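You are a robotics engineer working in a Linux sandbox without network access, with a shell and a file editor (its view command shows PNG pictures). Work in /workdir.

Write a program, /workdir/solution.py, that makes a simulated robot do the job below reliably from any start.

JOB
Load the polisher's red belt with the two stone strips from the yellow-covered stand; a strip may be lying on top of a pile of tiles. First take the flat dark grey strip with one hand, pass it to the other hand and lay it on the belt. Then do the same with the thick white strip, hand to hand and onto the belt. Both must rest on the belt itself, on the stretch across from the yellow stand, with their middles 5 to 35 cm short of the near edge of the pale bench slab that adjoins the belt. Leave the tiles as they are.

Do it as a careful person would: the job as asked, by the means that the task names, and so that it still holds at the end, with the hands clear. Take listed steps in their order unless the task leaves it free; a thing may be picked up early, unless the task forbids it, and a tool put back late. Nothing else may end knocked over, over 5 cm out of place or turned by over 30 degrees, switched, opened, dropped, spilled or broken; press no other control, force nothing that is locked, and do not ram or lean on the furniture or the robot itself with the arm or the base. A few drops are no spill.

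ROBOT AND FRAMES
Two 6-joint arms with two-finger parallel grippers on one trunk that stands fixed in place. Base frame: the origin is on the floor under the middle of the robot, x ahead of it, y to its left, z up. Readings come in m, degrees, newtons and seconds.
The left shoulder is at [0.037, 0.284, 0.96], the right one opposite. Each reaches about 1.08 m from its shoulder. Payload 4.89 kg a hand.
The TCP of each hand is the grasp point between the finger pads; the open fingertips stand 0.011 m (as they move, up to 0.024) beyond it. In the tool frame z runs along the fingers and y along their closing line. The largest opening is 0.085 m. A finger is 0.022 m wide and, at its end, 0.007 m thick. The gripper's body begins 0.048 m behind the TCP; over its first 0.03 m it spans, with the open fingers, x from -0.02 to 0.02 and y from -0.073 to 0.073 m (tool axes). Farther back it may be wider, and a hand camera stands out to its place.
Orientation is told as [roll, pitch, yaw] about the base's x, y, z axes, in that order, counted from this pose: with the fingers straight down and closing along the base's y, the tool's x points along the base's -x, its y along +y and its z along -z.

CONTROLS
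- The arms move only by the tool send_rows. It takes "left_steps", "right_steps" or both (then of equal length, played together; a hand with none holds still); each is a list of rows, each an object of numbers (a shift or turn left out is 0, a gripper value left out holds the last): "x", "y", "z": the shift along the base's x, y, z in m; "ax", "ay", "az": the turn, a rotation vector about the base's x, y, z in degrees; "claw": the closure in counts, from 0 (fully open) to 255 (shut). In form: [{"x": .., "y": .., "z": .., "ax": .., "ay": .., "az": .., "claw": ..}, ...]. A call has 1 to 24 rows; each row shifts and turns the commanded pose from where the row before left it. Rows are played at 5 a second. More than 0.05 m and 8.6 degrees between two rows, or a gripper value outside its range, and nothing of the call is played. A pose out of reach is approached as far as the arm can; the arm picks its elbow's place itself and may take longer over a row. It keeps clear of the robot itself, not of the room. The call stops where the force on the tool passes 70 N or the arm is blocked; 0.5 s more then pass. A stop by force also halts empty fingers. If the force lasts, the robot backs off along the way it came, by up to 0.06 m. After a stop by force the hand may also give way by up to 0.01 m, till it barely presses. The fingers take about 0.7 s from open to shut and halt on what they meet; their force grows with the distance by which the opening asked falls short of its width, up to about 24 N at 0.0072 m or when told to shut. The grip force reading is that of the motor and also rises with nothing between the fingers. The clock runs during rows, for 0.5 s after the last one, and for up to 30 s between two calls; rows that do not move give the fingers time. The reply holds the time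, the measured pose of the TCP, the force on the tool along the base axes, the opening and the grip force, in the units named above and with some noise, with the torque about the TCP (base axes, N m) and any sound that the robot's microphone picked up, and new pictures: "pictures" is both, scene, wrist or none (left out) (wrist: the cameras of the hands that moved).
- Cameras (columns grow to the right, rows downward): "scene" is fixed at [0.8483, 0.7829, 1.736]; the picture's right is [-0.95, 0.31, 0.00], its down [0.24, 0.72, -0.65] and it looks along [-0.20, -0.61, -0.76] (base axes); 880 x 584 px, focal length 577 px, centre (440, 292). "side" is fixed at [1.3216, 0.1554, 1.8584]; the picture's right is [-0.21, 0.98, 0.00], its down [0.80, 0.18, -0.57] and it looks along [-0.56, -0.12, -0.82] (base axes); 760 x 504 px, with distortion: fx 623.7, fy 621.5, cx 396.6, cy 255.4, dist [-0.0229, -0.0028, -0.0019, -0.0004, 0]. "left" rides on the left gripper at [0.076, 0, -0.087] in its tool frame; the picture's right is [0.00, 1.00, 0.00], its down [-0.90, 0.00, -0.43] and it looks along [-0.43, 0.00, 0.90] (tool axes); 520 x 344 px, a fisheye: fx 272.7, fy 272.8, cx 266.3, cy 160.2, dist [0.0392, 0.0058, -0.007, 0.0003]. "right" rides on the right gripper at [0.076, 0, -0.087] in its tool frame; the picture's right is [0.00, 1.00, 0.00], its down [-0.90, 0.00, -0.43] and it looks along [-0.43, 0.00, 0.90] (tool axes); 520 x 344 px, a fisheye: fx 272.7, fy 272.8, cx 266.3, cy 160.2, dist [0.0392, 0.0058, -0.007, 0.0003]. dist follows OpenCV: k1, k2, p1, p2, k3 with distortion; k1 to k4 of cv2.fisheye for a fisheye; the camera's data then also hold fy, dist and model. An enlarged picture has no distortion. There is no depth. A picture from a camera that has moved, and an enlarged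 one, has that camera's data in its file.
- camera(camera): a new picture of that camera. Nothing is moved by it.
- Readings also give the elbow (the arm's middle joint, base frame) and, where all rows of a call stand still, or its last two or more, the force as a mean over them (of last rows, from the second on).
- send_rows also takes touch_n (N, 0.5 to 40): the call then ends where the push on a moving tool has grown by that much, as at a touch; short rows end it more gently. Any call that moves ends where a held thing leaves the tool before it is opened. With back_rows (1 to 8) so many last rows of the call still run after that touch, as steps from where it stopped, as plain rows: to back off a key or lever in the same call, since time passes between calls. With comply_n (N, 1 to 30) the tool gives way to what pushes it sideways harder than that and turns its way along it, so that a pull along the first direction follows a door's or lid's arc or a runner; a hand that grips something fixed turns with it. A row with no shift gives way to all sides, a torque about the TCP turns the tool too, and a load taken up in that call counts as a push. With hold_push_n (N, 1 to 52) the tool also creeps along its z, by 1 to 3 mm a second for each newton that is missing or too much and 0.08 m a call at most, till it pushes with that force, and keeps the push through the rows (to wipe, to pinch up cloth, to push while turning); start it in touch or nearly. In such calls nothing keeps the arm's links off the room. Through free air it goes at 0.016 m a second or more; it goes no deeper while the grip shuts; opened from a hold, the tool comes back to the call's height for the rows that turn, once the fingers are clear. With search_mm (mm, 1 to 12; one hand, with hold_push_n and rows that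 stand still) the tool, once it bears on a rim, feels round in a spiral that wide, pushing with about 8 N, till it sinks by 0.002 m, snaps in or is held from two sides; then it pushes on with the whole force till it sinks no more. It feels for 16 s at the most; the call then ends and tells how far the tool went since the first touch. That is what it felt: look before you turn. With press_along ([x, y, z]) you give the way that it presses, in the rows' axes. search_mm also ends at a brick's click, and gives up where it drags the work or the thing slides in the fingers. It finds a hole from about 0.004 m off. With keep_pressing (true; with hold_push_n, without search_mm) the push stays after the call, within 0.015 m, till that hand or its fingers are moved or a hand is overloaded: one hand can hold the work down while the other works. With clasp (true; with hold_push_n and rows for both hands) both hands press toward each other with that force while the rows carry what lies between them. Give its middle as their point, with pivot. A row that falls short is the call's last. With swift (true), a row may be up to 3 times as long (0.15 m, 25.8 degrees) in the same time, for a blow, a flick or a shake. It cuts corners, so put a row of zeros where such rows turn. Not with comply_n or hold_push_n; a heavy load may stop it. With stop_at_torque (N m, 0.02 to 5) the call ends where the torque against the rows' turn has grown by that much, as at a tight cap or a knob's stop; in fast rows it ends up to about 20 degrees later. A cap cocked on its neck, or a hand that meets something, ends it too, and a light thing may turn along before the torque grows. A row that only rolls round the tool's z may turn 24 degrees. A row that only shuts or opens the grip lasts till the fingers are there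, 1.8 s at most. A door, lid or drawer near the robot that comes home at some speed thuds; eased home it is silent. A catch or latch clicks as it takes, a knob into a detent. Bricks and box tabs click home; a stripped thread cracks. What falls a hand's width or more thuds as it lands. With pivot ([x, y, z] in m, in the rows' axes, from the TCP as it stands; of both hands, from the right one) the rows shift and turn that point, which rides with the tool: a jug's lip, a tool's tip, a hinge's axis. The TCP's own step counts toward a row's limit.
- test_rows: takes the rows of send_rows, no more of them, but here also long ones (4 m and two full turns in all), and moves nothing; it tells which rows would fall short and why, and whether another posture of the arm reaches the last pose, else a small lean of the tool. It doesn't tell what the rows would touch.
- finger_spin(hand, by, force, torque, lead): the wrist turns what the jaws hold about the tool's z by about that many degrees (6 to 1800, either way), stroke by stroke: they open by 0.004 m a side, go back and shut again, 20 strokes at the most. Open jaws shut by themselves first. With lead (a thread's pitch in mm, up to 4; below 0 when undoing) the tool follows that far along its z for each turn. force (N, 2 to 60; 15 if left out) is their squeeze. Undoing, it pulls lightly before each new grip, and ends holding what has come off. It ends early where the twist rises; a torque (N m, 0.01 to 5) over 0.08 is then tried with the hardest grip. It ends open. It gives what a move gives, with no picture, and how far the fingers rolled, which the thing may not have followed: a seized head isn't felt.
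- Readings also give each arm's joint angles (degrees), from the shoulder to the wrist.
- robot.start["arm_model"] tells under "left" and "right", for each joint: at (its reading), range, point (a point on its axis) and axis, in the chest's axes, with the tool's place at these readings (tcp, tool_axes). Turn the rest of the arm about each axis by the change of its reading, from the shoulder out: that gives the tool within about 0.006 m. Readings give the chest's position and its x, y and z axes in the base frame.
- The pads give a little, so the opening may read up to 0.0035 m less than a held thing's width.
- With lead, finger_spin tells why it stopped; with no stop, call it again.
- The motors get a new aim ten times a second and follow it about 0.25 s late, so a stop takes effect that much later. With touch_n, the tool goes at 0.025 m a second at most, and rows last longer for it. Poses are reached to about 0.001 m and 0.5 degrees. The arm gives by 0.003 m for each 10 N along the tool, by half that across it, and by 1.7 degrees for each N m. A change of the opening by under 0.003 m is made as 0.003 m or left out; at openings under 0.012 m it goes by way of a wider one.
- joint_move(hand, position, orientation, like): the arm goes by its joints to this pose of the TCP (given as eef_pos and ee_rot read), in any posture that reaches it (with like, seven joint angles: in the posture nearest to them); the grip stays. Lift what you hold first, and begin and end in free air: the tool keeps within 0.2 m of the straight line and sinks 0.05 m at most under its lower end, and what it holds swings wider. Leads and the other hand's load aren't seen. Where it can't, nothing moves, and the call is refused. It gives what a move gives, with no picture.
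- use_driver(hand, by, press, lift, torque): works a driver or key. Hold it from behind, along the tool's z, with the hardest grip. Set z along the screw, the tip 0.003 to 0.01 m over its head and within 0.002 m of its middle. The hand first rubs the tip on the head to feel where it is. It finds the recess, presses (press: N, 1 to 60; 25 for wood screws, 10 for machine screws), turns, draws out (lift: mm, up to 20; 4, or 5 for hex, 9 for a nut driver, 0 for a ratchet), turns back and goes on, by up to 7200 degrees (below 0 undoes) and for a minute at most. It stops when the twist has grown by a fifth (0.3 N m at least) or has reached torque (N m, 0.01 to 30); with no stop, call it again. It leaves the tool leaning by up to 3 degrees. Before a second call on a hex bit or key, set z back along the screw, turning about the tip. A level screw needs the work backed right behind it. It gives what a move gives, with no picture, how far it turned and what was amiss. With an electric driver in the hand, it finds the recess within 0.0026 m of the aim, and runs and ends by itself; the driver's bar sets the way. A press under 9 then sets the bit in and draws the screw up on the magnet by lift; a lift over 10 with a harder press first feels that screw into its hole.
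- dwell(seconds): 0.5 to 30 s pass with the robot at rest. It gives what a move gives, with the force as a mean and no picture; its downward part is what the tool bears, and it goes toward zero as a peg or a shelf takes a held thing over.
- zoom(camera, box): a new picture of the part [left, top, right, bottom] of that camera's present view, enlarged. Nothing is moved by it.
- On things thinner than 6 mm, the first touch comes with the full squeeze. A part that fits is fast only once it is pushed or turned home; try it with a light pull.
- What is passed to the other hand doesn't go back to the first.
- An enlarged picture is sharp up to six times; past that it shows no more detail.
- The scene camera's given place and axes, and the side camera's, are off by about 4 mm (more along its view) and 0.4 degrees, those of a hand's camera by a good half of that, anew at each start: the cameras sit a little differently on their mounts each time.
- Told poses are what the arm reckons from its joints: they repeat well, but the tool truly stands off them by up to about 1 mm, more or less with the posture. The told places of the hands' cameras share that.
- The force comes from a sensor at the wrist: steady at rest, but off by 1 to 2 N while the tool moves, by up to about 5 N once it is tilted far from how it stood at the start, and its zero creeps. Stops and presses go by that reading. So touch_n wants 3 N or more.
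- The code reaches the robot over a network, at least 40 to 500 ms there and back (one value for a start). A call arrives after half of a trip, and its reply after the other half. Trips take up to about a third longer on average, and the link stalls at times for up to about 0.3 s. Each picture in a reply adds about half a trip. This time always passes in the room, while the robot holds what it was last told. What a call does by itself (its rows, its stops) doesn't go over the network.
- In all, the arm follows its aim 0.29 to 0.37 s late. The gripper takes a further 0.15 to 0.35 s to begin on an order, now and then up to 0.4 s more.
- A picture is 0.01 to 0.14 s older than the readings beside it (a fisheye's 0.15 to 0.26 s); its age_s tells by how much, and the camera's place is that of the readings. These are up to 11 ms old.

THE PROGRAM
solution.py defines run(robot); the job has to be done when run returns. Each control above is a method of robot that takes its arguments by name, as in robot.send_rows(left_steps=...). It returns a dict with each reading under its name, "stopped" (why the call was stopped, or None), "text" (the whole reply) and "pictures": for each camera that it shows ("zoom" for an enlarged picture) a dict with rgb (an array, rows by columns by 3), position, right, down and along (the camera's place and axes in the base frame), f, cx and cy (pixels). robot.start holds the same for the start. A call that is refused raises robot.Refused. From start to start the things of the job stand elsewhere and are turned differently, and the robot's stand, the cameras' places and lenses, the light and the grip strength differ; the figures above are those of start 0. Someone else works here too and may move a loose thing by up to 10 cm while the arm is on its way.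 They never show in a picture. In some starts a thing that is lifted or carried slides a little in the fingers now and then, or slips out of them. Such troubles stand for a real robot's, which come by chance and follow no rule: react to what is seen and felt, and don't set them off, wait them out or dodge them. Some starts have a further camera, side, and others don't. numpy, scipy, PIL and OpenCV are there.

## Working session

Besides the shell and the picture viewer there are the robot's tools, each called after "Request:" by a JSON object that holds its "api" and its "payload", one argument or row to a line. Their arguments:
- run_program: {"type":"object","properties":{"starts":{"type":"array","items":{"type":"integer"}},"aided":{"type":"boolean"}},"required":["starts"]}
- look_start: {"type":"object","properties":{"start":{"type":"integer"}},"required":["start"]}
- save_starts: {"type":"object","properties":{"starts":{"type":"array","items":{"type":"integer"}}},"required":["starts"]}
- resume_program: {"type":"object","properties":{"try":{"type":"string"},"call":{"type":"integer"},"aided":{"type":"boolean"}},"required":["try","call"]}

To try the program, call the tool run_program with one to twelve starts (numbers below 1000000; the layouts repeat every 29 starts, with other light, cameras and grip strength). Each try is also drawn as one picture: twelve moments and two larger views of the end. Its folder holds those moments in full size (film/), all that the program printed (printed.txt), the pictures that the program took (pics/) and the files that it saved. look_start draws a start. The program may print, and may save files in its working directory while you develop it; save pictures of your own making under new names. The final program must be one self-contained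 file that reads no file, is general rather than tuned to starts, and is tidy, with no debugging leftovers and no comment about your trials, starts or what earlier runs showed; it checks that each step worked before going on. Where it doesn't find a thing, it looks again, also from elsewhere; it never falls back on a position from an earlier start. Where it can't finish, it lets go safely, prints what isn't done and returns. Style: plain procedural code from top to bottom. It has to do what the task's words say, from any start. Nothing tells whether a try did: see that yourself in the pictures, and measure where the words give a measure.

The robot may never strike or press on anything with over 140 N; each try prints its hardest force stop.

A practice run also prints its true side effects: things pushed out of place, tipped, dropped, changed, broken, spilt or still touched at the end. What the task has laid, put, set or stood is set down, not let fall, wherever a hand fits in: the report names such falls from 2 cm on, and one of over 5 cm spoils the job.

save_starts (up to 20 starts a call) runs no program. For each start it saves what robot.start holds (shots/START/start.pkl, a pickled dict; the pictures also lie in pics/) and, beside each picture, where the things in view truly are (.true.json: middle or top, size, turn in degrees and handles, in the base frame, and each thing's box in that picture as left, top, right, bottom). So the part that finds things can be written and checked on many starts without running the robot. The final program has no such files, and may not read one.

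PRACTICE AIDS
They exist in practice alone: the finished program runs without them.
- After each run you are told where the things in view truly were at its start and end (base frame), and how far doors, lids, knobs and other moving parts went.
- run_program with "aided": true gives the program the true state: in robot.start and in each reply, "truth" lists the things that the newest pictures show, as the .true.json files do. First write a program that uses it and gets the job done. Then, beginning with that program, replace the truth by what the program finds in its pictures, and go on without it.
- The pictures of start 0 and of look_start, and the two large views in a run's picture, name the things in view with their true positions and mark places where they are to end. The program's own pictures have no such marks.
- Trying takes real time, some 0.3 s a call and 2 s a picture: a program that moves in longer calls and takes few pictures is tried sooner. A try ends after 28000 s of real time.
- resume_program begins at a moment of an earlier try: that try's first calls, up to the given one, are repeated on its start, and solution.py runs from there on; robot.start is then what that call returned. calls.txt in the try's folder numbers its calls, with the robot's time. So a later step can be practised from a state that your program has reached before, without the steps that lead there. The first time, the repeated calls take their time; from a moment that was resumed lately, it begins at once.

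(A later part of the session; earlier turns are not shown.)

```bash
cd /workdir; cat src/d_move.py src/e_plan.py src/f_job.py
```

```text
# ---------------------------------------------------------------- moving and looking

def unwound(hand, pose):
    """The same pose with its yaw within half a turn of the arm's bearing, so that the wrist never winds up."""
    bearing = np.degrees(np.arctan2(pose[1] - SIDE[hand] * SHOULDER_Y, pose[0]))
    return np.array([*pose[:3], bearing + wrap(pose[3] - bearing), pose[4]])


def hand_pose(hand):
    place, axes = read_pose(latest, hand)
    return unwound(hand, [*place, *np.degrees([np.arctan2(-axes[0, 1], axes[1, 1]), np.arcsin(-axes[2, 0])])])


def holds(hand):
    return latest[hand + "_opening"] > 0.008 and latest[hand + "_finger_force"] > 8


def poses_between(start, goal, step, turn):
    count = max(np.linalg.norm(goal[:3] - start[:3]) / step, np.linalg.norm(goal[3:] - start[3:]) / turn, 1)
    return np.linspace(start, goal, int(np.ceil(count)) + 1)[1:]


def rows_along(hand, path, step, turn):
    """Rows that take a hand from where it is through the poses of a path."""
    place, axes = read_pose(latest, hand)
    rows, last = [], hand_pose(hand)
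    for goal in path:
        for last in poses_between(last, unwound(hand, goal), step, turn):
            rotation = Rotation.from_matrix(tool_axes(last) @ axes.T).as_rotvec(degrees=True)
            rows.append(dict(zip(("x", "y", "z", "ax", "ay", "az"), map(float, [*(last[:3] - place), *rotation]))))
            place, axes = last[:3], tool_axes(last)
    return rows


def reachable(robot, hand, path):
    return "every row is in reach" in robot.test_rows(**{hand + "_steps": rows_along(hand, path, 0.2, 45)})["text"]


def move(robot, hand, goal, step=0.04, touch=None):
    """Take a hand straight to a pose. False if it ends short: out of reach, or at a touch where one is asked for."""
    options = {"touch_n": touch} if touch else {}
    for _ in range(8):
        held, rows = holds(hand), rows_along(hand, [goal], step, 7)
        latest.update(robot.send_rows(**{hand + "_steps": rows[:24]}, **options))
        stopped = latest["stopped"]
        if stopped and held:
            latest.update(robot.dwell(seconds=0.5))
        if held and not holds(hand) and not touch:
            continue
        if stopped and not touch:
            raise Unfinished(f"the {hand} arm was stopped: {stopped}")
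        if stopped or len(rows) <= 24:
            break
    return not stopped and np.linalg.norm(hand_pose(hand)[:3] - goal[:3]) < 0.006


def travel(robot, hand, path, step=0.04):
    for pose in path:
        if not move(robot, hand, pose, step):
            raise Unfinished(f"the {hand} hand cannot reach {np.round(pose[:3], 2)}")


def set_opening(robot, hand, opening):
    claw = int(round(255 * (1 - opening / FULL_OPENING)))
    latest.update(robot.send_rows(**{hand + "_steps": [{"claw": claw}] + [{}] * 4}))


def look(robot, hand):
    """A view from a hand's camera, once the arm is at rest."""
    latest.update(robot.dwell(seconds=0.5))
    return make_view(robot.camera(camera=hand)["pictures"][hand], latest)


def look_from(robot, hand, poses):
    """Views from several poses, or from as near to them as the arm gets."""
    views = []
    for pose in poses:
        move(robot, hand, pose)
        views.append(look(robot, hand))
    return views


def poses_about(point, yaw, offsets, height, lean):
    """Hand poses at one height, set off from a point along a heading and across it."""
    return [np.array([*(point + a * heading(yaw) + b * heading(yaw + 90))[:2], height, yaw, lean]) for a, b in offsets]


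def park(robot, room, hand):
    travel(robot, hand, [np.array([0.42, 0.42 * SIDE[hand], room["cruise"], 0, 0])])


# ---------------------------------------------------------------- planning

def grip_pose(strip, pose, offset, lean, depth=0.0):
    """The hand's pose on a strip: `offset` short of its middle, the fingertips `depth` under its underside."""
    _, width, thickness = strip["size"]
    rise = tip_drop(width, lean) - thickness / 2 - depth
    return np.array([*(pose[:3] + strip_axes(pose) @ [-offset, 0, rise]), pose[3], lean + pose[4]])


def reversed_pose(pose):
    """The same strip, taken from its other end."""
    return np.array([*pose[:3], pose[3] + 180, -pose[4]])


def clearance(strip, pose, path, obstacles):
    """The least gap to the obstacles, up to 25 mm: of the open hand along a path, and of the strip as it rises."""
    top, aside, above, grip = path
    hand = hand_points(strip["size"][1] + 0.025) @ tool_axes(grip).T
    rising = poses_between(top, aside, 0.025, 7)
    stations = np.vstack([rising, poses_between(aside, above, 0.025, 7), poses_between(above, grip, 0.025, 7)])
    points = [hand + station[:3] for station in stations]
    points += [strip_points(strip, pose) + (station - grip)[:3] for station in rising]
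    return min(obstacles.query(np.vstack(points), distance_upper_bound=0.025)[0].min(), 0.025)


def plan_pick(robot, hand, strip, pose, obstacles, top, blocked):
    """The way down to a lying strip: from which end, how far from its middle, leaning how much, past what side."""
    obstacles = cKDTree(obstacles)
    shifts = [np.zeros(3)] + [0.07 * heading(yaw) for yaw in range(0, 360, 45)]
    plans = []
    for end, offset, lean, shift in itertools.product((pose, reversed_pose(pose)), strip["grip_offsets"],
                                                      (LEAN, 26, 34), shifts):
        grip = unwound(hand, grip_pose(strip, end, offset, lean))
        above = shifted(grip, UP * (strip["size"][2] + 0.05))
        aside = shifted(above, shift)
        path = [shifted(aside, UP * (top - aside[2])), aside, above, grip]
        cost = 100 * offset + 0.2 * lean + shift.any() + abs(grip[3] + 90 * SIDE[hand]) / 180
        cost += 10 * sum(np.linalg.norm(grip[:3] - other[:3]) < 0.025 for other in blocked)
        cost -= 1000 * clearance(strip, pose, path, obstacles)
        plans.append((cost, {"pose": end, "offset": offset, "lean": lean, "path": path}))
    for _, plan in sorted(plans, key=lambda entry: entry[0]):
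        if reachable(robot, hand, plan["path"]):
            return plan
    raise Unfinished(f"the {strip['name']} is out of reach")


def belt_place(room, strip, short):
    """A strip's pose in its lane, its middle `short` of the slab's edge."""
    middle = room["edge"] - short * heading(room["yaw"]) + strip["lane"] * room["toward"] + UP * strip["size"][2] / 2
    return np.array([*middle, room["yaw"], 0])


def plan_laying(robot, room, strip):
    """The way down to a strip's place on the belt, as near the middle of the stretch as the arm reaches."""
    for short in (0.21, 0.24, 0.27, 0.30):
        grip = grip_pose(strip, belt_place(room, strip, short), TAKER_OFFSET, LEAN, TAKER_DEPTH)
        path = [shifted(grip, 0.12 * UP), shifted(grip, 0.045 * UP), grip]
        if reachable(robot, room["taker"], [shifted(pose, 0.01 * heading(room["yaw"])) for pose in path]):
            return path
    raise Unfinished("the stretch of the belt is out of reach")


def lies_right(room, strip, pose):
    """Whether a strip lies in its lane from end to end, on the stretch of the belt that is asked for."""
    if pose is None:
        return False
    ends = pose[:3] + np.outer([-0.5, 0.5], heading(pose[3])) * strip["size"][0]
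    in_lane = abs((ends - room["edge"]) @ room["toward"] - strip["lane"]).max() < 0.012
    return in_lane and 0.10 < (room["edge"] - pose[:3]) @ heading(room["yaw"]) < 0.33


# ---------------------------------------------------------------- the steps

def find_room(robot):
    """Roughly where the belt and the stand are, and which hand serves which."""
    views = [make_view(picture, latest) for picture in robot.start["pictures"].values()]
    layout = rough_layout(views)
    for spread in (0.3, 0.55):
        if layout is None:
            for hand, side in SIDE.items():
                views += look_from(robot, hand, [np.array([0.5, spread * side, hand_pose(hand)[2] + 0.03, 0, 15])])
            layout = rough_layout(views)
    if layout is None:
        raise Unfinished("the belt and the stand were not both found")
    belt, stand = layout
    yaw = long_axis(belt)
    side = np.sign((stand.mean(0) - belt.mean(0)) @ heading(yaw + 90))
    giver, taker = ("left", "right") if side > 0 else ("right", "left")
    return {"views": views, "belt": belt.mean(0), "stand": stand, "yaw": yaw, "side": side,
            "giver": giver, "taker": taker, "cruise": belt[0, 2] + 0.31}


def near_end(points, yaw):
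    """The middle of the end of a patch that is turned to the robot."""
    along, across = points @ heading(yaw), points @ heading(yaw + 90)
    middle = np.percentile(across, [2, 98]).mean()
    return np.percentile(along, 2) * heading(yaw) + middle * heading(yaw + 90) + points[0, 2] * UP


def measure_belt(robot, room):
    """The belt's centre line across from the stand, and the point on it where the slab begins."""
    along = heading(room["yaw"])
    start = room["belt"] + ((near_end(room["stand"], room["yaw"]) - room["belt"]) @ along) * along
    views = []
    for ahead in (0.0, 0.12, -0.12):
        offsets = [(ahead, across * room["side"]) for across in (-0.08, 0.04, 0.18)]
        views += look_from(robot, room["taker"], poses_about(start, room["yaw"], offsets, start[2] + 0.27, 22))
        belt = fit_belt(views, start + 0.15 * along, room["yaw"])
        if belt is None:
            continue
        middle, yaw = belt
        origin = middle + ((start - middle) @ heading(yaw)) * heading(yaw)
        toward = room["side"] * heading(yaw + 90)
        distance = slab_edge(views + room["views"], origin, yaw, toward)
        if distance is not None:
            room.update(yaw=yaw, toward=toward, edge=origin + distance * heading(yaw))
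            return
    raise Unfinished("the belt's centre line or the slab's edge was not found")


def update_stand(room, views):
    """Take the stand's outline from new views, if they show it."""
    centre = room["stand"].mean(0)
    if len(views) > 1:
        centre[2] = best_level(views, "yellow", centre, 0.3, centre[2] + np.arange(-0.08, 0.06, 0.004))
    stand = largest_patch(views, "yellow", centre, 0.5, 20)
    if stand is not None:
        room["stand"] = stand


def search_stand(robot, room, strip):
    """A strip's pose on the stand or on a pile, and the points of what stands around it."""
    hand, offsets = room["giver"], [(0.0, 0.0), (0.1, -0.13), (0.17, -0.02), (0.1, 0.1)]
    set_opening(robot, hand, FULL_OPENING)
    for ahead, turn in ((0.0, 0), (-0.05, 35), (0.15, -35)):
        point = near_end(room["stand"], room["yaw"]) + ahead * heading(room["yaw"])
        views = look_from(robot, hand, poses_about(point, room["yaw"] + turn, offsets, room["cruise"], 0))
        update_stand(room, views)
        area, table = cv2.convexHull(np.float32(room["stand"][:, :2]))[:, 0], room["stand"][0, 2]
        levels = table + np.arange(-0.016, 0.24, 0.008)
        pose = find_strip(views, strip, area, levels)
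        if pose is not None:
            break
    else:
        raise Unfinished(f"the {strip['name']} was not found on the stand")
    white = pose if strip is WHITE else find_strip(views, WHITE, area, levels)
    piled = white is not None and white[2] > table + 0.08
    top = white[2] - WHITE["size"][2] / 2 if piled else table + 0.25
    obstacles = obstacle_points(views, area, pose[2] - strip["size"][2] / 2, top)
    if strip is DARK and white is not None:
        obstacles = np.vstack([obstacles, strip_points(WHITE, white)])
    return pose, obstacles


def grip_lying(robot, hand, strip, grip, blocked):
    """Feel down to what a strip lies on, and shut the fingers just clear of that."""
    travel(robot, hand, [shifted(grip, UP * (hand_pose(hand) - grip)[2])])
    felt = not move(robot, hand, shifted(grip, -0.012 * UP), 0.003, touch=4)
    lowest = hand_pose(hand)
    if lowest[2] > grip[2] + 0.005 + 0.003 * min(len(blocked), 2):
        blocked.append(grip)
        return
    travel(robot, hand, [shifted(lowest, UP * (0.003 if felt else 0.01))])
    set_opening(robot, hand, 0)
    if not holds(hand) or latest[hand + "_opening"] > strip["size"][1] + 0.008:
        set_opening(robot, hand, strip["size"][1] + 0.025)


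def pick_up(robot, hand, strip, plan, blocked):
    """Go down to a strip, grip it and lift it. False, with the hand back up, if it has moved or slipped."""
    _, width, thickness = strip["size"]
    top, aside, above, grip = plan["path"]
    travel(robot, hand, [top])
    set_opening(robot, hand, width + 0.025)
    if move(robot, hand, aside, 0.01, touch=5) and move(robot, hand, above, 0.01, touch=5):
        pose = still_there(look(robot, hand), strip, plan["pose"])
        if pose is not None:
            grip_lying(robot, hand, strip, grip_pose(strip, pose, plan["offset"], plan["lean"]), blocked)
    else:
        blocked.append(grip)
    lifted = shifted(hand_pose(hand), UP * (thickness + 0.005))
    travel(robot, hand, [lifted, shifted(aside, UP * max(0, lifted[2] - aside[2])), top], 0.02)
    return holds(hand)


def set_down(robot, hand, strip, path):
    """Carry a held strip along a path, lower it until it rests, let go and rise."""
    travel(robot, hand, path[:-1], 0.03)
    if holds(hand) and move(robot, hand, shifted(path[-1], -0.025 * UP), 0.003, touch=10):
        travel(robot, hand, path[-2::-1])
        raise Unfinished(f"nothing was felt under the {strip['name']}")
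    set_opening(robot, hand, max(latest[hand + "_opening"], strip["size"][1]) + 0.01)
    travel(robot, hand, path[-2::-1], 0.02)


def hand_over(robot, room, strip, plan):
    """Pass a strip to the other hand. False if it has slipped out, or sat so badly that it was put back."""
    giver, taker, side = room["giver"], room["taker"], SIDE[room["giver"]]
    opening = strip["size"][1] + 0.025
    expected = np.array([PASS_AHEAD, 0, room["cruise"] - 0.04, -90 * side, 0])
    watch = np.array([*(expected[:3] + [-0.11, -0.11 * side, 0.09]), 45 * side, 40])
    travel(robot, taker, [watch])
    set_opening(robot, taker, FULL_OPENING)
    before = look(robot, taker)
    travel(robot, giver, [grip_pose(strip, expected, plan["offset"], plan["lean"])], 0.03)
    for extra_depth in (0, 0.006, 0.012):
        pose = held_pose(before, look(robot, taker), strip, expected)
        if not holds(giver):
            return False
        if pose is None or pose[4] < -25 or (pose - hand_pose(giver))[:3] @ heading(pose[3]) < 0.018:
            break
        grip = grip_pose(strip, reversed_pose(pose), TAKER_OFFSET, LEAN, TAKER_DEPTH + extra_depth)
        travel(robot, taker, [backed_off(grip, 0.07)])
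        set_opening(robot, taker, opening)
        if move(robot, taker, grip, 0.005, touch=5):
            set_opening(robot, taker, 0)
        if holds(taker) and abs(latest[taker + "_opening"] - latest[giver + "_opening"]) < 0.004:
            set_opening(robot, giver, opening)
            travel(robot, giver, [backed_off(hand_pose(giver), 0.08)], 0.02)
            park(robot, room, giver)
            return holds(taker)
        set_opening(robot, taker, opening)
        travel(robot, taker, [backed_off(grip, 0.07), watch])
        set_opening(robot, taker, FULL_OPENING)
    set_down(robot, giver, strip, plan["path"])
    return False


def search_belt(robot, room, strips):
    """The poses of strips on the belt; None for one that isn't seen there."""
    hand, along, toward = room["taker"], heading(room["yaw"]), room["toward"]
    area = np.float32([(room["edge"] + a * along + b * toward)[:2]
                       for a, b in ((-0.55, -0.043), (0.05, -0.043), (0.05, 0.043), (-0.55, 0.043))])
    height = room["edge"][2] + 0.22
    move(robot, hand, poses_about(room["edge"], room["yaw"], [(-0.33, 0)], height, 15)[0])
    set_opening(robot, hand, FULL_OPENING)
    for back in (0.33, 0.48, 0.2):
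        views = look_from(robot, hand, poses_about(room["edge"], room["yaw"], [(-back, -0.06), (-back, 0.06)], height, 15))
        poses = [find_strip(views, strip, area, [room["edge"][2]]) for strip in strips]
        if all(pose is not None for pose in poses):
            break
    return poses


def check_belt(robot, room, strips):
    """Make sure that the strips lie where they should; one that doesn't is laid anew by the hand that laid it."""
    hand, blocked = room["taker"], []
    for repairs_left in range(3, -1, -1):
        poses = search_belt(robot, room, strips)
        wrong = [n for n, strip in enumerate(strips) if not lies_right(room, strip, poses[n])]
        if not wrong:
            return
        strip, pose = strips[wrong[-1]], poses[wrong[-1]]
        if pose is None or not repairs_left:
            raise Unfinished(f"the {strip['name']} is not seen in its place on the belt")
        others = [strip_points(other, seen) for other, seen in zip(strips, poses) if other is not strip and seen is not None]
        plan = plan_pick(robot, hand, strip, pose, np.vstack([np.empty((0, 3)), *others]), pose[2] + 0.12, blocked)
        if pick_up(robot, hand, strip, plan, blocked):
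            set_down(robot, hand, strip, room["laying"][strip["name"]])


def load(robot, room, strip):
    """Take a strip from the stand, pass it over and lay it on the belt."""
    blocked = []
    for _ in range(6):
        pose, obstacles = search_stand(robot, room, strip)
        plan = plan_pick(robot, room["giver"], strip, pose, obstacles, room["cruise"], blocked)
        room["way_back"] = plan["path"]
        if pick_up(robot, room["giver"], strip, plan, blocked) and hand_over(robot, room, strip, plan):
            set_down(robot, room["taker"], strip, room["laying"][strip["name"]])
            return
    raise Unfinished(f"the {strip['name']} could not be picked up")


def let_go(robot, room, strip):
    """Put down whatever is still held: on the belt, or back where it came from."""
    try:
        if holds(room["giver"]) and holds(room["taker"]):
            set_opening(robot, room["giver"], FULL_OPENING)
            move(robot, room["giver"], shifted(hand_pose(room["giver"]), 0.08 * UP))
        if holds(room["taker"]):
            park(robot, room, room["giver"])
            set_down(robot, room["taker"], strip, room["laying"][strip["name"]])
        elif holds(room["giver"]):
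            set_down(robot, room["giver"], strip, room["way_back"])
    except (Unfinished, robot.Refused) as trouble:
        print(f"The {strip['name']} could not be put down: {trouble}.")


def run(robot):
    latest.update(robot.start)
    room, laid, strip = None, [], DARK
    try:
        room = find_room(robot)
        first_look = poses_about(near_end(room["stand"], room["yaw"]), room["yaw"], [(0.1, 0)], room["cruise"], 0)
        update_stand(room, look_from(robot, room["giver"], first_look))
        measure_belt(robot, room)
        room["laying"] = {each["name"]: plan_laying(robot, room, each) for each in (DARK, WHITE)}
        for strip in (DARK, WHITE):
            load(robot, room, strip)
            check_belt(robot, room, laid + [strip])
            laid.append(strip)
        park(robot, room, room["taker"])
        print("Both strips lie on the belt.")
    except (Unfinished, robot.Refused) as trouble:
        if room:
            let_go(robot, room, strip)
        missing = " and the ".join(each["name"] for each in (DARK, WHITE) if each not in laid)
        print(f"Stopped: {trouble}." + (f" Not done: laying the {missing} on the belt." if missing else ""))
```

```bash
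cd /workdir; cat dbg.py; for s in 44 47 50; do echo == $s; cut -c1-220 runs/010_start$s/log.txt | head -90; done
```

```text
# ---- DEBUG ONLY
import pickle, time, traceback
_LOG=[];_TXT=[];_T={}
def _say(*a): _TXT.append(('%6.1f '%latest.get('t',0))+' '.join(map(str,a)))
np.set_printoptions(precision=3,suppress=True,linewidth=200)
_NAME={'dark grey strip':'broken stone strip','white strip':'stone strip'}
def _err(strip,p):
    if p is None: return 'None'
    t=_T.get(_NAME[strip['name']])
    if not t: return str(np.round(p,3))
    d=(p[:3]-t['centre'])@strip_axes(p)*1000
    return '%s err %.1f %.1f %.1f yaw %.1f tilt %s'%(np.round(p,3),*d,wrap(p[3]-t['yaw'],180),t['tilt'])
class _Proxy:
    def __init__(s,r): s._r=r;s.start=r.start;s.Refused=r.Refused
    def __getattr__(s,n):
        f=getattr(s._r,n)
        def g(**k):
            r=f(**k)
            for t in r.get('truth') or []: _T[t['name']]=t
            if r.get('stopped'): _say('  STOP',n,r['stopped'].split('; the commanded')[0].replace('the force on the tool changed by as much as was asked','touch')[:200],[ (h,r[h+'_eef_pos'],r[h+'_ft_force']) for h in SIDE if h+'_steps' in k])
            for l in r['text'].split('\n'):
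                if not l.startswith(('t:','left','right','chest','pictures','every row')) and 'as much as was asked' not in l and n not in('camera',): _say('  TEXT',n,l[:200])
            if r.get('pictures'):
                tags=[x.name for x in traceback.extract_stack() if x.name in _TAGS]
                _LOG.append(dict(tag='/'.join(tags),pics=r['pictures'],truth=r.get('truth'),read={a:b for a,b in latest.items() if a not in('pictures','truth','text','arm_model')}))
            return r
        return g
_TAGS=('find_room','measure_belt','search_stand','pick_up','hand_over','search_belt','check_belt')
def _wrap(name,fmt):
    f=globals()[name]
    def g(*a,**k):
        t=time.process_time();r=f(*a,**k);_say(name,fmt(a,r),'(%.1fs)'%(time.process_time()-t));return r
    globals()[name]=g
def _score(v,s,p): return '' if p is None else 'score %.2f'%outline_score(v,s,p[None],0.002)[0]
_S=[0];_bn=best_nearby
def best_nearby(*a):
    r=_bn(*a);_S[0]=r[1];return r
_wrap('find_strip',lambda a,r:a[1]['name'][:5]+' '+_err(a[1],r)+' '+_score(a[0],a[1],r))
_wrap('still_there',lambda a,r:a[1]['name'][:5]+' '+_err(a[1],r)+' '+_score([a[0]],a[1],r if r is not None else a[2]))
_wrap('held_pose',lambda a,r:a[2]['name'][:5]+' '+_err(a[2],r)+' score %.2f'%_S[0])
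_wrap('plan_pick',lambda a,r:'off %.3f lean %d grip %s shift %s clear %.3f'%(r['offset'],r['lean'],np.round(r['path'][3],3),np.round((r['path'][1]-r['path'][2])[:2],2),clearance(a[2],a[3],r['path'],cKDTree(a[4]))))
_wrap('plan_laying',lambda a,r:str(np.round(r[-1],3)))
_wrap('measure_belt',lambda a,r:'edge %s yaw %.1f'%(np.round(a[1]['edge'],3),a[1]['yaw']))
_wrap('update_stand',lambda a,r:'near %s n %d'%(np.round(near_end(a[0]['stand'],a[0]['yaw']),3),len(a[0]['stand'])))
_wrap('set_opening',lambda a,r:'%s %.3f -> %s %s at %s'%(a[1],a[2],latest[a[1]+'_opening'],latest[a[1]+'_finger_force'],np.round(hand_pose(a[1]),3)))
_wrap('grip_lying',lambda a,r:'planned %s'%np.round(a[3],3))
_wrap('pick_up',lambda a,r:str(r))
_wrap('hand_over',lambda a,r:str(r))
_wrap('lies_right',lambda a,r:str(r))
_run=run
def run(robot):
    for t in robot.start.get('truth') or []: _T[t['name']]=t
    _LOG.append(dict(tag='start',pics=robot.start['pictures'],truth=robot.start.get('truth'),read={a:b for a,b in robot.start.items() if a not in('pictures','truth','text')}))
    try: _run(_Proxy(robot))
    finally: pickle.dump(_LOG,open('log.pkl','wb'));open('log.txt','w').write('\n'.join(_TXT)+'\n')
== 44
   4.3 update_stand near [0.691 0.427 0.82 ] n 541 (0.0s)
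  15.2 measure_belt edge [ 1.081 -0.464  0.824] yaw -0.0 (0.2s)
  15.2 plan_laying [ 0.841 -0.49   0.847 -0.006 18.   ] (0.0s)
  15.2 plan_laying [ 0.841 -0.44   0.847 -0.006 18.   ] (0.0s)
  18.0 set_opening left 0.085 -> 0.0853 0.1 at [ 0.78  0.34  1.13 -0.    0.1 ] (0.0s)
  31.2 update_stand near [0.689 0.432 0.812] n 722 (0.1s)
  31.2 find_strip dark  [ 0.736  0.334  0.81  93.5    0.   ] err 1.2 3.3 4.0 yaw -0.5 tilt 0 score 0.68 (2.6s)
  31.2 find_strip white [ 0.741  0.314  0.813 94.5    0.   ] err -37.0 181.0 -171.0 yaw -85.5 tilt 0 score 0.48 (2.8s)
  31.2 plan_pick off 0.030 lean 18 grip [  0.734   0.364   0.83  -86.5    18.   ] shift [0. 0.] clear 0.006 (1.7s)
  44.9 set_opening left 0.045 -> 0.0453 0.1 at [  0.734   0.364   1.13  -86.324  18.1  ] (0.0s)
  57.6 still_there dark  [  0.739   0.335   0.81  273.5     0.   ] err -2.2 -0.3 4.0 yaw -0.5 tilt 0 score 0.75 (0.0s)
  59.1   STOP send_rows stopped in row 22 (left hand): touch [('left', [0.7366, 0.3648, 0.8364], [-0.8, -0.1, 1.1])]
  64.2 grip_lying planned [  0.737   0.365   0.83  273.5    18.   ] (0.0s)
  69.7 pick_up False (0.1s)
  72.2 set_opening left 0.085 -> 0.0853 0.0 at [  0.733   0.363   1.13  -86.777  17.9  ] (0.0s)
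  86.9 update_stand near [0.682 0.432 0.812] n 699 (0.1s)
  86.9 find_strip dark  [ 0.759  0.381  0.811 93.5    0.   ] err 1.8 3.9 5.0 yaw 0.5 tilt 0 score 0.70 (2.5s)
  86.9 find_strip white [  0.915   0.365   0.99  180.      0.   ] err 4.0 -0.5 6.0 yaw 0.0 tilt 0 score 0.48 (2.7s)
  86.9 plan_pick off 0.075 lean 34 grip [ 0.764  0.306  0.831 93.5   34.   ] shift [0. 0.] clear 0.018 (1.2s)
 100.3 set_opening left 0.045 -> 0.0453 0.0 at [ 0.764  0.306  1.13  93.156 34.1  ] (0.0s)
 113.0 still_there dark  [ 0.763  0.372  0.811 93.5    0.   ] err -7.2 -0.0 5.0 yaw 0.5 tilt 0 score 0.75 (0.0s)
 114.5   STOP send_rows stopped in row 24 (left hand): touch [('left', [0.7687, 0.2967, 0.8251], [0.3, 0.0, 0.8])]
 123.7 set_opening left 0.000 -> 0.0201 28.9 at [ 0.769  0.297  0.828 93.556 34.1  ] (0.0s)
 123.7 grip_lying planned [ 0.768  0.297  0.831 93.5   34.   ] (0.0s)
 129.4 pick_up True (0.1s)
 133.9 set_opening right 0.085 -> 0.0853 0.0 at [ 0.41  -0.11   1.18  45.064 39.9  ] (0.0s)
 143.8 held_pose dark  [  0.52   -0.008   1.081 -90.     -6.   ] err 0.0 -1.0 1.0 yaw 0.0 tilt 6 score 0.64 (0.1s)
 149.0 set_opening right 0.045 -> 0.0453 0.0 at [ 0.52  -0.068  1.159 89.9   24.1  ] (0.0s)
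 155.2 set_opening right 0.000 -> 0.0201 28.3 at [ 0.52  -0.04   1.095 89.8   24.1  ] (0.0s)
 157.8 set_opening left 0.045 -> 0.0453 0.0 at [  0.52    0.075   1.109 -90.056  34.4  ] (0.0s)
 163.3 hand_over True (0.2s)
 169.4   STOP send_rows stopped in row 17 (right hand): touch [('right', [0.8402, -0.4901, 0.8559], [-0.2, 1.0, -0.6])]
 177.1 set_opening right 0.030 -> 0.0304 0.0 at [ 0.84  -0.49   0.855 -0.105 18.4  ] (0.0s)
 184.3 set_opening right 0.085 -> 0.0849 0.1 at [ 0.751 -0.464  1.044  0.1   15.1  ] (0.0s)
 190.1 find_strip dark  [  0.875  -0.491   0.83  180.      0.   ] err -3.9 1.1 -6.0 yaw 0.0 tilt 0 score 0.79 (0.2s)
 190.1 lies_right True (0.0s)
 193.1 set_opening left 0.085 -> 0.0853 0.1 at [ 0.421  0.42   1.131 -0.001 -0.2  ] (0.0s)
 207.4 update_stand near [0.685 0.431 0.812] n 729 (0.1s)
 207.4 find_strip white [0.916 0.366 0.989 0.    0.   ] err -3.4 0.6 5.0 yaw 0.0 tilt 0 score 0.50 (3.1s)
 207.4 plan_pick off 0.030 lean 18 grip [ 0.886  0.366  1.     0.    18.   ] shift [0. 0.] clear 0.025 (0.4s)
 217.6 set_opening left 0.051 -> 0.0512 0.0 at [ 0.886  0.366  1.13   0.193 18.1  ] (0.0s)
 222.7 still_there white [0.915 0.366 0.989 0.    0.   ] err -4.4 0.6 5.0 yaw 0.0 tilt 0 score 0.67 (0.0s)
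 229.8   STOP send_rows stopped in row 7 (left hand): touch [('left', [0.885, 0.3655, 0.9929], [-0.9, 0.4, 2.5])]
 235.4 set_opening left 0.000 -> 0.026 28.6 at [ 0.885  0.366  0.996  0.1   18.4  ] (0.0s)
 235.4 grip_lying planned [ 0.885  0.366  1.     0.    18.   ] (0.0s)
 239.5 pick_up True (0.1s)
 244.6 set_opening right 0.085 -> 0.0849 0.1 at [ 0.41  -0.11   1.18  44.865 40.2  ] (0.0s)
 251.7 held_pose white [  0.52   -0.004   1.089 -90.     -2.5  ] err -0.1 -1.0 1.1 yaw 0.0 tilt 2 score 0.63 (0.2s)
 257.0 set_opening right 0.051 -> 0.0508 0.0 at [ 0.52  -0.059  1.161 90.235 20.3  ] (0.0s)
 263.3 set_opening right 0.000 -> 0.026 28.9 at [ 0.52  -0.034  1.095 89.664 20.8  ] (0.0s)
 265.7 set_opening left 0.051 -> 0.0515 0.0 at [  0.521   0.03    1.102 -90.069  18.1  ] (0.0s)
 271.0 hand_over True (0.2s)
 277.7   STOP send_rows stopped in row 17 (right hand): touch [('right', [0.8408, -0.4394, 0.8555], [-0.4, 1.5, -0.8])]
 286.0 set_opening right 0.036 -> 0.0357 0.0 at [ 0.84  -0.44   0.855 -0.3   18.2  ] (0.0s)
 293.4 set_opening right 0.085 -> 0.0853 0.1 at [ 0.751 -0.464  1.044  0.174 15.   ] (0.0s)
 299.1 find_strip dark  [ 0.875 -0.491  0.83   0.     0.   ] err 3.9 -1.3 -6.0 yaw 0.0 tilt 0 score 0.78 (0.2s)
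 299.1 find_strip white [ 0.874 -0.44   0.839  0.     0.   ] err 4.4 -0.3 -6.0 yaw 0.0 tilt 0 score 0.84 (0.2s)
 299.1 lies_right True (0.0s)
 299.1 lies_right True (0.0s)
== 47
   4.3 update_stand near [0.642 0.424 0.83 ] n 640 (0.0s)
  17.2 measure_belt edge [ 1.035 -0.468  0.826] yaw -0.4 (0.2s)
  17.2 plan_laying [ 0.795 -0.492  0.849 -0.38  18.   ] (0.0s)
  17.2 plan_laying [ 0.795 -0.442  0.849 -0.38  18.   ] (0.0s)
  21.1 set_opening left 0.085 -> 0.0852 0.0 at [ 0.77   0.379  1.14   0.4   -0.1  ] (0.0s)
  36.8 update_stand near [0.637 0.428 0.806] n 788 (0.1s)
  36.8 find_strip dark  [ 0.661  0.352  0.808 80.5    0.   ] err -4.7 5.0 2.0 yaw 0.5 tilt 0 score 0.62 (2.8s)
  36.8 find_strip white [  0.864   0.363   0.985 180.      0.   ] err 5.0 2.1 1.0 yaw 0.0 tilt 0 score 0.50 (2.8s)
  36.8 plan_pick off 0.030 lean 18 grip [ 0.656  0.323  0.828 80.5   18.   ] shift [0. 0.] clear 0.025 (1.1s)
  50.8 set_opening left 0.045 -> 0.0451 0.0 at [ 0.656  0.322  1.141 80.231 18.1  ] (0.0s)
  65.8 still_there dark  [ 0.666  0.348  0.808 80.     0.   ] err -7.8 -0.1 2.0 yaw 0.0 tilt 0 score 0.74 (0.0s)
  67.9   STOP send_rows stopped in row 21 (left hand): touch [('left', [0.6608, 0.3189, 0.8356], [0.2, -0.1, 1.0])]
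  73.0 grip_lying planned [ 0.661  0.319  0.828 80.    18.   ] (0.0s)
  79.5 pick_up False (0.1s)
  82.2 set_opening left 0.085 -> 0.0852 0.1 at [ 0.656  0.322  1.14  80.769 18.   ] (0.0s)
  99.6 update_stand near [0.632 0.43  0.806] n 759 (0.1s)
  99.6 find_strip dark  [ 0.702  0.378  0.808 81.5    0.   ] err -3.6 5.4 2.0 yaw 0.5 tilt 0 score 0.70 (2.7s)
  99.6 find_strip white [0.864 0.363 0.986 0.    0.   ] err -4.6 -2.4 2.0 yaw 0.0 tilt 0 score 0.50 (2.9s)
  99.6 plan_pick off 0.045 lean 18 grip [ 0.696  0.334  0.828 81.5   18.   ] shift [-0.07  0.  ] clear 0.024 (1.3s)
 113.8 set_opening left 0.045 -> 0.0451 0.0 at [ 0.626  0.333  1.14  81.261 17.9  ] (0.0s)
 131.2 still_there dark  [ 0.708  0.374  0.808 81.     0.   ] err -6.7 -0.7 2.0 yaw 0.0 tilt 0 score 0.75 (0.0s)
 133.1   STOP send_rows stopped in row 24 (left hand): touch [('left', [0.7008, 0.33, 0.8237], [0.0, -0.5, 1.6])]
 142.9 set_opening left 0.000 -> 0.0199 26.3 at [ 0.7    0.33   0.826 80.838 18.   ] (0.0s)
 142.9 grip_lying planned [ 0.701  0.33   0.828 81.    18.   ] (0.0s)
 150.1 pick_up True (0.1s)
 154.9 set_opening right 0.085 -> 0.0852 0.0 at [ 0.41 -0.11  1.19 45.   40.1 ] (0.0s)
 165.8 held_pose dark  [  0.52   -0.008   1.098 -90.     -3.   ] err 2.0 -0.0 0.1 yaw 0.0 tilt 3 score 0.65 (0.2s)
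 171.8 set_opening right 0.045 -> 0.0451 0.1 at [ 0.52  -0.064  1.179 90.064 21.1  ] (0.0s)
 178.6 set_opening right 0.000 -> 0.0199 25.5 at [ 0.521 -0.039  1.114 90.035 20.7  ] (0.0s)
 181.2 set_opening left 0.045 -> 0.0456 0.1 at [  0.519   0.045   1.12  -90.231  18.1  ] (0.0s)
 187.3 hand_over True (0.3s)
 193.9   STOP send_rows stopped in row 17 (right hand): touch [('right', [0.7952, -0.4929, 0.8565], [1.6, -0.4, 1.7])]
 202.3 set_opening right 0.030 -> 0.0305 0.0 at [ 0.795 -0.493  0.856 -0.006 18.3  ] (0.0s)
 210.6 set_opening right 0.085 -> 0.0852 0.1 at [ 0.705 -0.466  1.045 -0.578 15.1  ] (0.0s)
 217.3 find_strip dark  [ 0.829 -0.494  0.832 -0.5    0.   ] err 1.6 -3.0 -4.0 yaw -0.5 tilt 0 score 0.78 (0.2s)
 217.3 lies_right True (0.0s)
 221.0 set_opening left 0.085 -> 0.0852 0.0 at [ 0.42  0.42  1.14  0.1  -0.1 ] (0.0s)
 238.8 update_stand near [0.631 0.429 0.806] n 805 (0.1s)
 238.8 find_strip white [0.863 0.363 0.986 0.    0.   ] err -5.5 -1.9 2.0 yaw 0.0 tilt 0 score 0.49 (2.9s)
 238.8 plan_pick off 0.030 lean 18 grip [ 0.833  0.363  0.997 -0.    18.   ] shift [0. 0.] clear 0.025 (0.4s)
 250.0 set_opening left 0.051 -> 0.0511 0.1 at [ 0.834  0.364  1.14  -0.131 18.   ] (0.0s)
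 256.4 still_there white [ 0.86   0.364  0.986 -0.5    0.   ] err -8.5 -1.0 2.0 yaw -0.5 tilt 0 score 0.67 (0.0s)
 264.4   STOP send_rows stopped in row 7 (left hand): touch [('left', [0.8305, 0.3644, 0.9913], [0.9, 1.1, 1.8])]
 270.7 set_opening left 0.000 -> 0.0259 26.3 at [ 0.831  0.365  0.994 -0.531 18.   ] (0.0s)
 270.7 grip_lying planned [ 0.83   0.364  0.997 -0.5   18.   ] (0.0s)
 275.8 pick_up True (0.1s)
 281.4 set_opening right 0.085 -> 0.0852 0.1 at [ 0.41  -0.11   1.19  44.836 39.9  ] (0.0s)
 289.2 held_pose white [  0.52   -0.008   1.097 -90.     -6.   ] err 0.7 -1.0 2.1 yaw 0.0 tilt 5 score 0.64 (0.2s)
 295.3 set_opening right 0.051 -> 0.0511 0.0 at [ 0.52  -0.067  1.166 90.14  23.8  ] (0.0s)
 301.7 set_opening right 0.000 -> 0.0259 25.6 at [ 0.521 -0.04   1.102 89.977 24.2  ] (0.0s)
 304.2 set_opening left 0.051 -> 0.0516 0.0 at [  0.52    0.03    1.11  -89.831  18.   ] (0.0s)
 310.2 hand_over True (0.3s)
 317.4   STOP send_rows stopped in row 18 (right hand): touch [('right', [0.7957, -0.4411, 0.8561], [1.6, -0.1, 0.2])]
 326.7 set_opening right 0.036 -> 0.0355 0.2 at [ 0.796 -0.441  0.855 -0.5   18.1  ] (0.0s)
 335.2 set_opening right 0.085 -> 0.0847 0.0 at [ 0.706 -0.466  1.046 -0.452 15.1  ] (0.0s)
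 342.1 find_strip dark  [ 0.829 -0.494  0.832 -0.5    0.   ] err 1.5 -2.6 -4.0 yaw -0.5 tilt 0 score 0.77 (0.2s)
 342.1 find_strip white [ 0.828 -0.442  0.841 -0.5    0.   ] err 2.0 -2.1 -4.0 yaw -0.5 tilt 0 score 0.83 (0.2s)
 342.1 lies_right True (0.0s)
 342.1 lies_right True (0.0s)
== 50
   4.2 update_stand near [0.642 0.47  0.83 ] n 604 (0.0s)
  13.0 measure_belt edge [ 1.025 -0.416  0.828] yaw -0.2 (0.2s)
  13.0 plan_laying [ 0.785 -0.442  0.851 -0.155 18.   ] (0.0s)
  13.0 plan_laying [ 0.785 -0.392  0.851 -0.155 18.   ] (0.0s)
  15.2 set_opening left 0.085 -> 0.0852 0.1 at [ 0.741  0.365  1.141 -1.    -0.   ] (0.0s)
  26.2 update_stand near [0.636 0.482 0.802] n 820 (0.1s)
  26.2 find_strip dark  [  0.674   0.395   0.803 101.      0.   ] err 0.0 2.4 -3.0 yaw 0.0 tilt 0 score 0.65 (2.9s)
  26.2 find_strip white [ 0.867  0.415  0.98  -0.5    0.   ] err -1.8 -0.0 -4.0 yaw -0.5 tilt 0 score 0.48 (3.1s)
  26.2 plan_pick off 0.030 lean 18 grip [  0.679   0.365   0.823 101.     18.   ] shift [-0.07  0.  ] clear 0.025 (1.2s)
  39.8 set_opening left 0.045 -> 0.0452 0.1 at [  0.609   0.365   1.14  101.069  18.2  ] (0.0s)
  56.0 still_there dark  None score 0.12 (0.0s)
  61.8 pick_up False (0.1s)
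  64.1 set_opening left 0.085 -> 0.0852 0.1 at [  0.61    0.365   1.139 100.708  17.8  ] (0.0s)
  80.1 update_stand near [0.64  0.479 0.802] n 759 (0.1s)
  80.1 find_strip dark  [  0.698   0.412   0.801 100.      0.   ] err -0.5 1.7 -5.0 yaw 0.0 tilt 0 score 0.68 (2.5s)
  80.1 find_strip white [  0.706   0.394   0.8   100.5     0.   ] err 9.4 164.1 -184.0 yaw -79.5 tilt 0 score 0.49 (2.7s)
  80.1 plan_pick off 0.030 lean 18 grip [  0.693   0.442   0.821 -80.     18.   ] shift [0. 0.] clear 0.006 (1.7s)
  92.8 set_opening left 0.045 -> 0.0452 0.0 at [  0.693   0.441   1.14  -80.3    17.9  ] (0.0s)
 106.6 still_there dark  [  0.701   0.411   0.801 280.      0.   ] err 2.5 0.3 -5.0 yaw 0.0 tilt 0 score 0.73 (0.0s)
 107.7   STOP send_rows stopped in row 23 (left hand): touch [('left', [0.6953, 0.4404, 0.8234], [1.1, -0.9, 0.3])]
 116.0 set_opening left 0.000 -> 0.02 32.1 at [  0.695   0.44    0.826 -79.8    17.9  ] (0.0s)
 116.0 grip_lying planned [  0.696   0.44    0.821 280.     18.   ] (0.0s)
 121.6 pick_up True (0.1s)
 125.6 set_opening right 0.085 -> 0.0852 0.0 at [ 0.41  -0.11   1.19  45.164 39.9  ] (0.0s)
 131.6 held_pose dark  [  0.52   -0.004   1.087 -90.      0.   ] err 5.8 -0.0 -8.2 yaw 0.0 tilt 4 score 0.61 (0.1s)
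 136.5 set_opening right 0.045 -> 0.0452 0.1 at [ 0.52  -0.054  1.17  89.931 18.1  ] (0.0s)
 142.3 set_opening right 0.000 -> 0.02 31.4 at [ 0.52  -0.034  1.105 90.1   18.   ] (0.0s)
 144.4 set_opening left 0.045 -> 0.0452 0.0 at [  0.52    0.029   1.12  -90.207  18.1  ] (0.0s)
 149.4 hand_over True (0.2s)
 154.9   STOP send_rows stopped in row 18 (right hand): touch [('right', [0.785, -0.4413, 0.856], [0.3, 0.1, 1.3])]
 162.2 set_opening right 0.030 -> 0.0304 0.0 at [ 0.785 -0.441  0.856 -0.539 17.9  ] (0.0s)
 169.1 set_opening right 0.085 -> 0.0852 0.0 at [ 0.695 -0.416  1.048 -0.1   15.3  ] (0.0s)
 173.8 find_strip dark  [ 0.818 -0.443  0.834  0.     0.   ] err -3.8 -1.4 -2.0 yaw 0.0 tilt 0 score 0.78 (0.2s)
 173.8 lies_right True (0.0s)
 176.5 set_opening left 0.085 -> 0.0852 0.0 at [0.42 0.42 1.14 0.2  0.1 ] (0.0s)
 188.4 update_stand near [0.639 0.479 0.798] n 835 (0.1s)
 188.4 find_strip white [0.867 0.416 0.981 0.    0.   ] err -1.7 0.8 -3.0 yaw 0.0 tilt 0 score 0.47 (3.3s)
 188.4 plan_pick off 0.030 lean 18 grip [ 0.837  0.416  0.992  0.    18.   ] shift [0. 0.] clear 0.025 (0.4s)
 196.3 set_opening left 0.051 -> 0.0512 0.0 at [ 0.838  0.416  1.14  -0.031 17.9  ] (0.0s)
 201.8 still_there white [ 0.868  0.416  0.981 -0.5    0.   ] err -0.7 0.8 -3.0 yaw -0.5 tilt 0 score 0.66 (0.0s)
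 208.3   STOP send_rows stopped in row 5 (left hand): touch [('left', [0.8381, 0.4165, 0.991], [-0.5, -0.3, 0.9])]
 213.2 set_opening left 0.000 -> 0.026 32.3 at [ 0.838  0.416  0.994 -0.631 17.9  ] (0.0s)
 213.2 grip_lying planned [ 0.838  0.416  0.992 -0.5   18.   ] (0.0s)
 217.4 pick_up True (0.1s)
 222.0 set_opening right 0.085 -> 0.0852 0.1 at [ 0.41 -0.11  1.19 45.1  40.  ] (0.0s)
 228.5 held_pose white [  0.52   -0.004   1.094 -90.      0.   ] err 2.9 -0.0 -4.9 yaw 0.0 tilt 2 score 0.62 (0.1s)
 233.4 set_opening right 0.051 -> 0.0512 0.0 at [ 0.52  -0.055  1.168 89.931 18.2  ] (0.0s)
 239.0 set_opening right 0.000 -> 0.026 32.3 at [ 0.52  -0.034  1.103 90.169 18.1  ] (0.0s)
 241.3 set_opening left 0.051 -> 0.0516 0.1 at [  0.519   0.029   1.112 -89.831  17.8  ] (0.0s)
 246.3 hand_over True (0.2s)
 252.6   STOP send_rows stopped in row 18 (right hand): touch [('right', [0.7849, -0.3911, 0.857], [-0.9, 0.9, 0.7])]
 261.0 set_opening right 0.036 -> 0.0364 0.1 at [ 0.786 -0.392  0.855 -0.368 18.7  ] (0.0s)
 268.1 set_opening right 0.085 -> 0.0852 0.1 at [ 0.695 -0.416  1.048  0.027 15.5  ] (0.0s)
 272.8 find_strip dark  [ 0.819 -0.444  0.834 -0.5    0.   ] err -3.4 -2.2 -2.0 yaw -0.5 tilt 0 score 0.77 (0.2s)
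 272.8 find_strip white [ 0.815 -0.393  0.843 -0.5    0.   ] err -3.9 -1.7 -2.0 yaw 0.5 tilt 0 score 0.83 (0.2s)
 272.8 lies_right True (0.0s)
 272.8 lies_right True (0.0s)
```

```bash
cd /workdir; cat logs.py t7.py lp.py; cat t4.py | head -40; grep -h "find_strip white" runs/010_*/log.txt | awk '{print}' | cut -c1-150 | sort -k1,1n | head -70 | sed 's/  */ /g' | cut -d' ' -f2,4- | awk '{print $(NF-10),$(NF-9),$(NF-8),$(NF-7),$(NF-1)}' | column -c 200
```

```text
import pickle,glob,numpy as np,cv2
from mont import mont
def runs(pat='runs/00[67]_*'): return sorted(glob.glob(pat),key=lambda f:int(f.split('start')[-1]))
def log(r): return pickle.load(open(r+'/log.pkl','rb'))
def lab(rgb,t):
    i=np.ascontiguousarray(rgb[:,:,::-1]);cv2.putText(i,t,(5,20),0,0.6,(0,255,0),2);return i
from logs import *
from lib import *
from t1 import tpose,err
import cam,sys
rng=np.random.default_rng(0)
N={'dark':(DARK,'broken stone strip'),'white':(WHITE,'stone strip')}
for r in runs(sys.argv[1]):
    s=int(r.split('start')[-1]);L=log(r)
    st='dark';seen=False
    for k,e in enumerate(L):
        if 'search_belt' in e['tag']: seen=True
        if e['tag']=='search_stand' and seen: st='white'
        if e['tag']=='pick_up':
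            strip,n=N[st];t=[t for t in e['truth'] if t['name']==n]
            if not t: continue
            t=tpose(t[0]);v=[make_view(e['pics']['left'],e['read'])]
            if k and L[k-1]['tag']=='pick_up': continue
            p,sc=refine(v,strip,t,False)
            miss=[]
            for i in range(40):
                a=rng.uniform(0,360);d=rng.uniform(0.03,0.1)*heading(a)
                q=still_there(v[0],strip,shifted(t,d))
                if q is not None: miss.append('%d/%d'%tuple((d@strip_axes(t))[:2]*1000))
            print(s,st,k,err(p,t),'%.2f'%sc,'missed',miss)
import sys
from logs import *
r=glob.glob('runs/'+sys.argv[1]+'*')[0];L=log(r)
sel=[(k,e) for k,e in enumerate(L) if any(t in e['tag'] for t in sys.argv[2].split(','))]
if len(sys.argv)>5: sel=eval('sel['+sys.argv[5]+']')
cv2.imwrite('v/m1.png',mont([lab(p['rgb'],'%d %s'%(k,e['tag'][-12:])) for k,e in sel for p in e['pics'].values()],int(sys.argv[3]),int(sys.argv[4])))
from logs import *
from lib import *
import time
np.set_printoptions(precision=3,suppress=True,linewidth=200)
def hp(read,hand):
    p,a=read_pose(read,hand);return np.r_[p,np.degrees(np.arctan2(-a[0,1],a[1,1])),np.degrees(np.arcsin(-a[2,0]))]
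def sweep(views,strip,pose,ranges,gap):
    pattern=np.array(list(itertools.product(*ranges)),float)
    poses=pose+np.hstack([pattern[:,:3]@strip_axes(pose).T,pattern[:,3:]])
    sc=outline_score(views,strip,poses,gap);return poses[np.argmax(sc)],sc
ims=[]
for r in runs():
    L=log(r);S=[e for e in L if e['tag']=='ho_right']
    for k,(strip,n) in enumerate(((DARK,'broken stone strip'),(WHITE,'stone strip'))):
        E=S[3*k:3*k+3];views=[make_view(e['pics']['right'],e['read']) for e in E]
        g=hp(E[-1]['read'],'left');w,h=strip['size'][1:]
        p0=np.r_[g[:3]+0.03*heading(g[3])+UP*(h/2-tip_drop(w,g[4])-0.002),g[3],0]
        t=[t for e in E for t in e['truth'] if t['name']==n][-1]
        t0=time.time()
        p,sc=sweep(views,strip,p0,(np.arange(-0.024,0.025,0.006),[0],np.arange(-0.024,0.0101,0.002),[0],np.arange(-20,6,1.5)),3.5)
        p,s=refine(views,strip,p,(1,1,1,0,1))
        d=(p[:3]-t['centre'])@strip_axes(p0)*1000;d0=(np.array(t['centre'])-p0[:3])@strip_axes(p0)*1000
        print(r[-7:],n[:5],'true',d0.round(0),'tilt',t['tilt'],'| err',d.round(1),'pitch %.1f'%p[4],'score %.2f med %.2f'%(s,np.median(sc)),'%.1f'%(time.time()-t0))
        if r[-2:] in('t3','12') :
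            for v in views:
                im=np.ascontiguousarray(v['rgb'][:,:,::-1]);half=np.array(strip['size'])/2
                P=p[:3]+np.array(list(itertools.product((-1,1),repeat=3)))*half@strip_axes(p).T
                for c,rw in zip(*project(v,P)): cv2.circle(im,(int(c),int(rw)),2,(0,255,0),-1)
                ims.append(im)
cv2.imwrite('v/m1.png',mont(ims,3))bash: column: command not found
```

```bash
cd /workdir; python lp.py 010_start44 search_stand 4 480 0:8; ls v
```

```text
m1.png
m2.png
```

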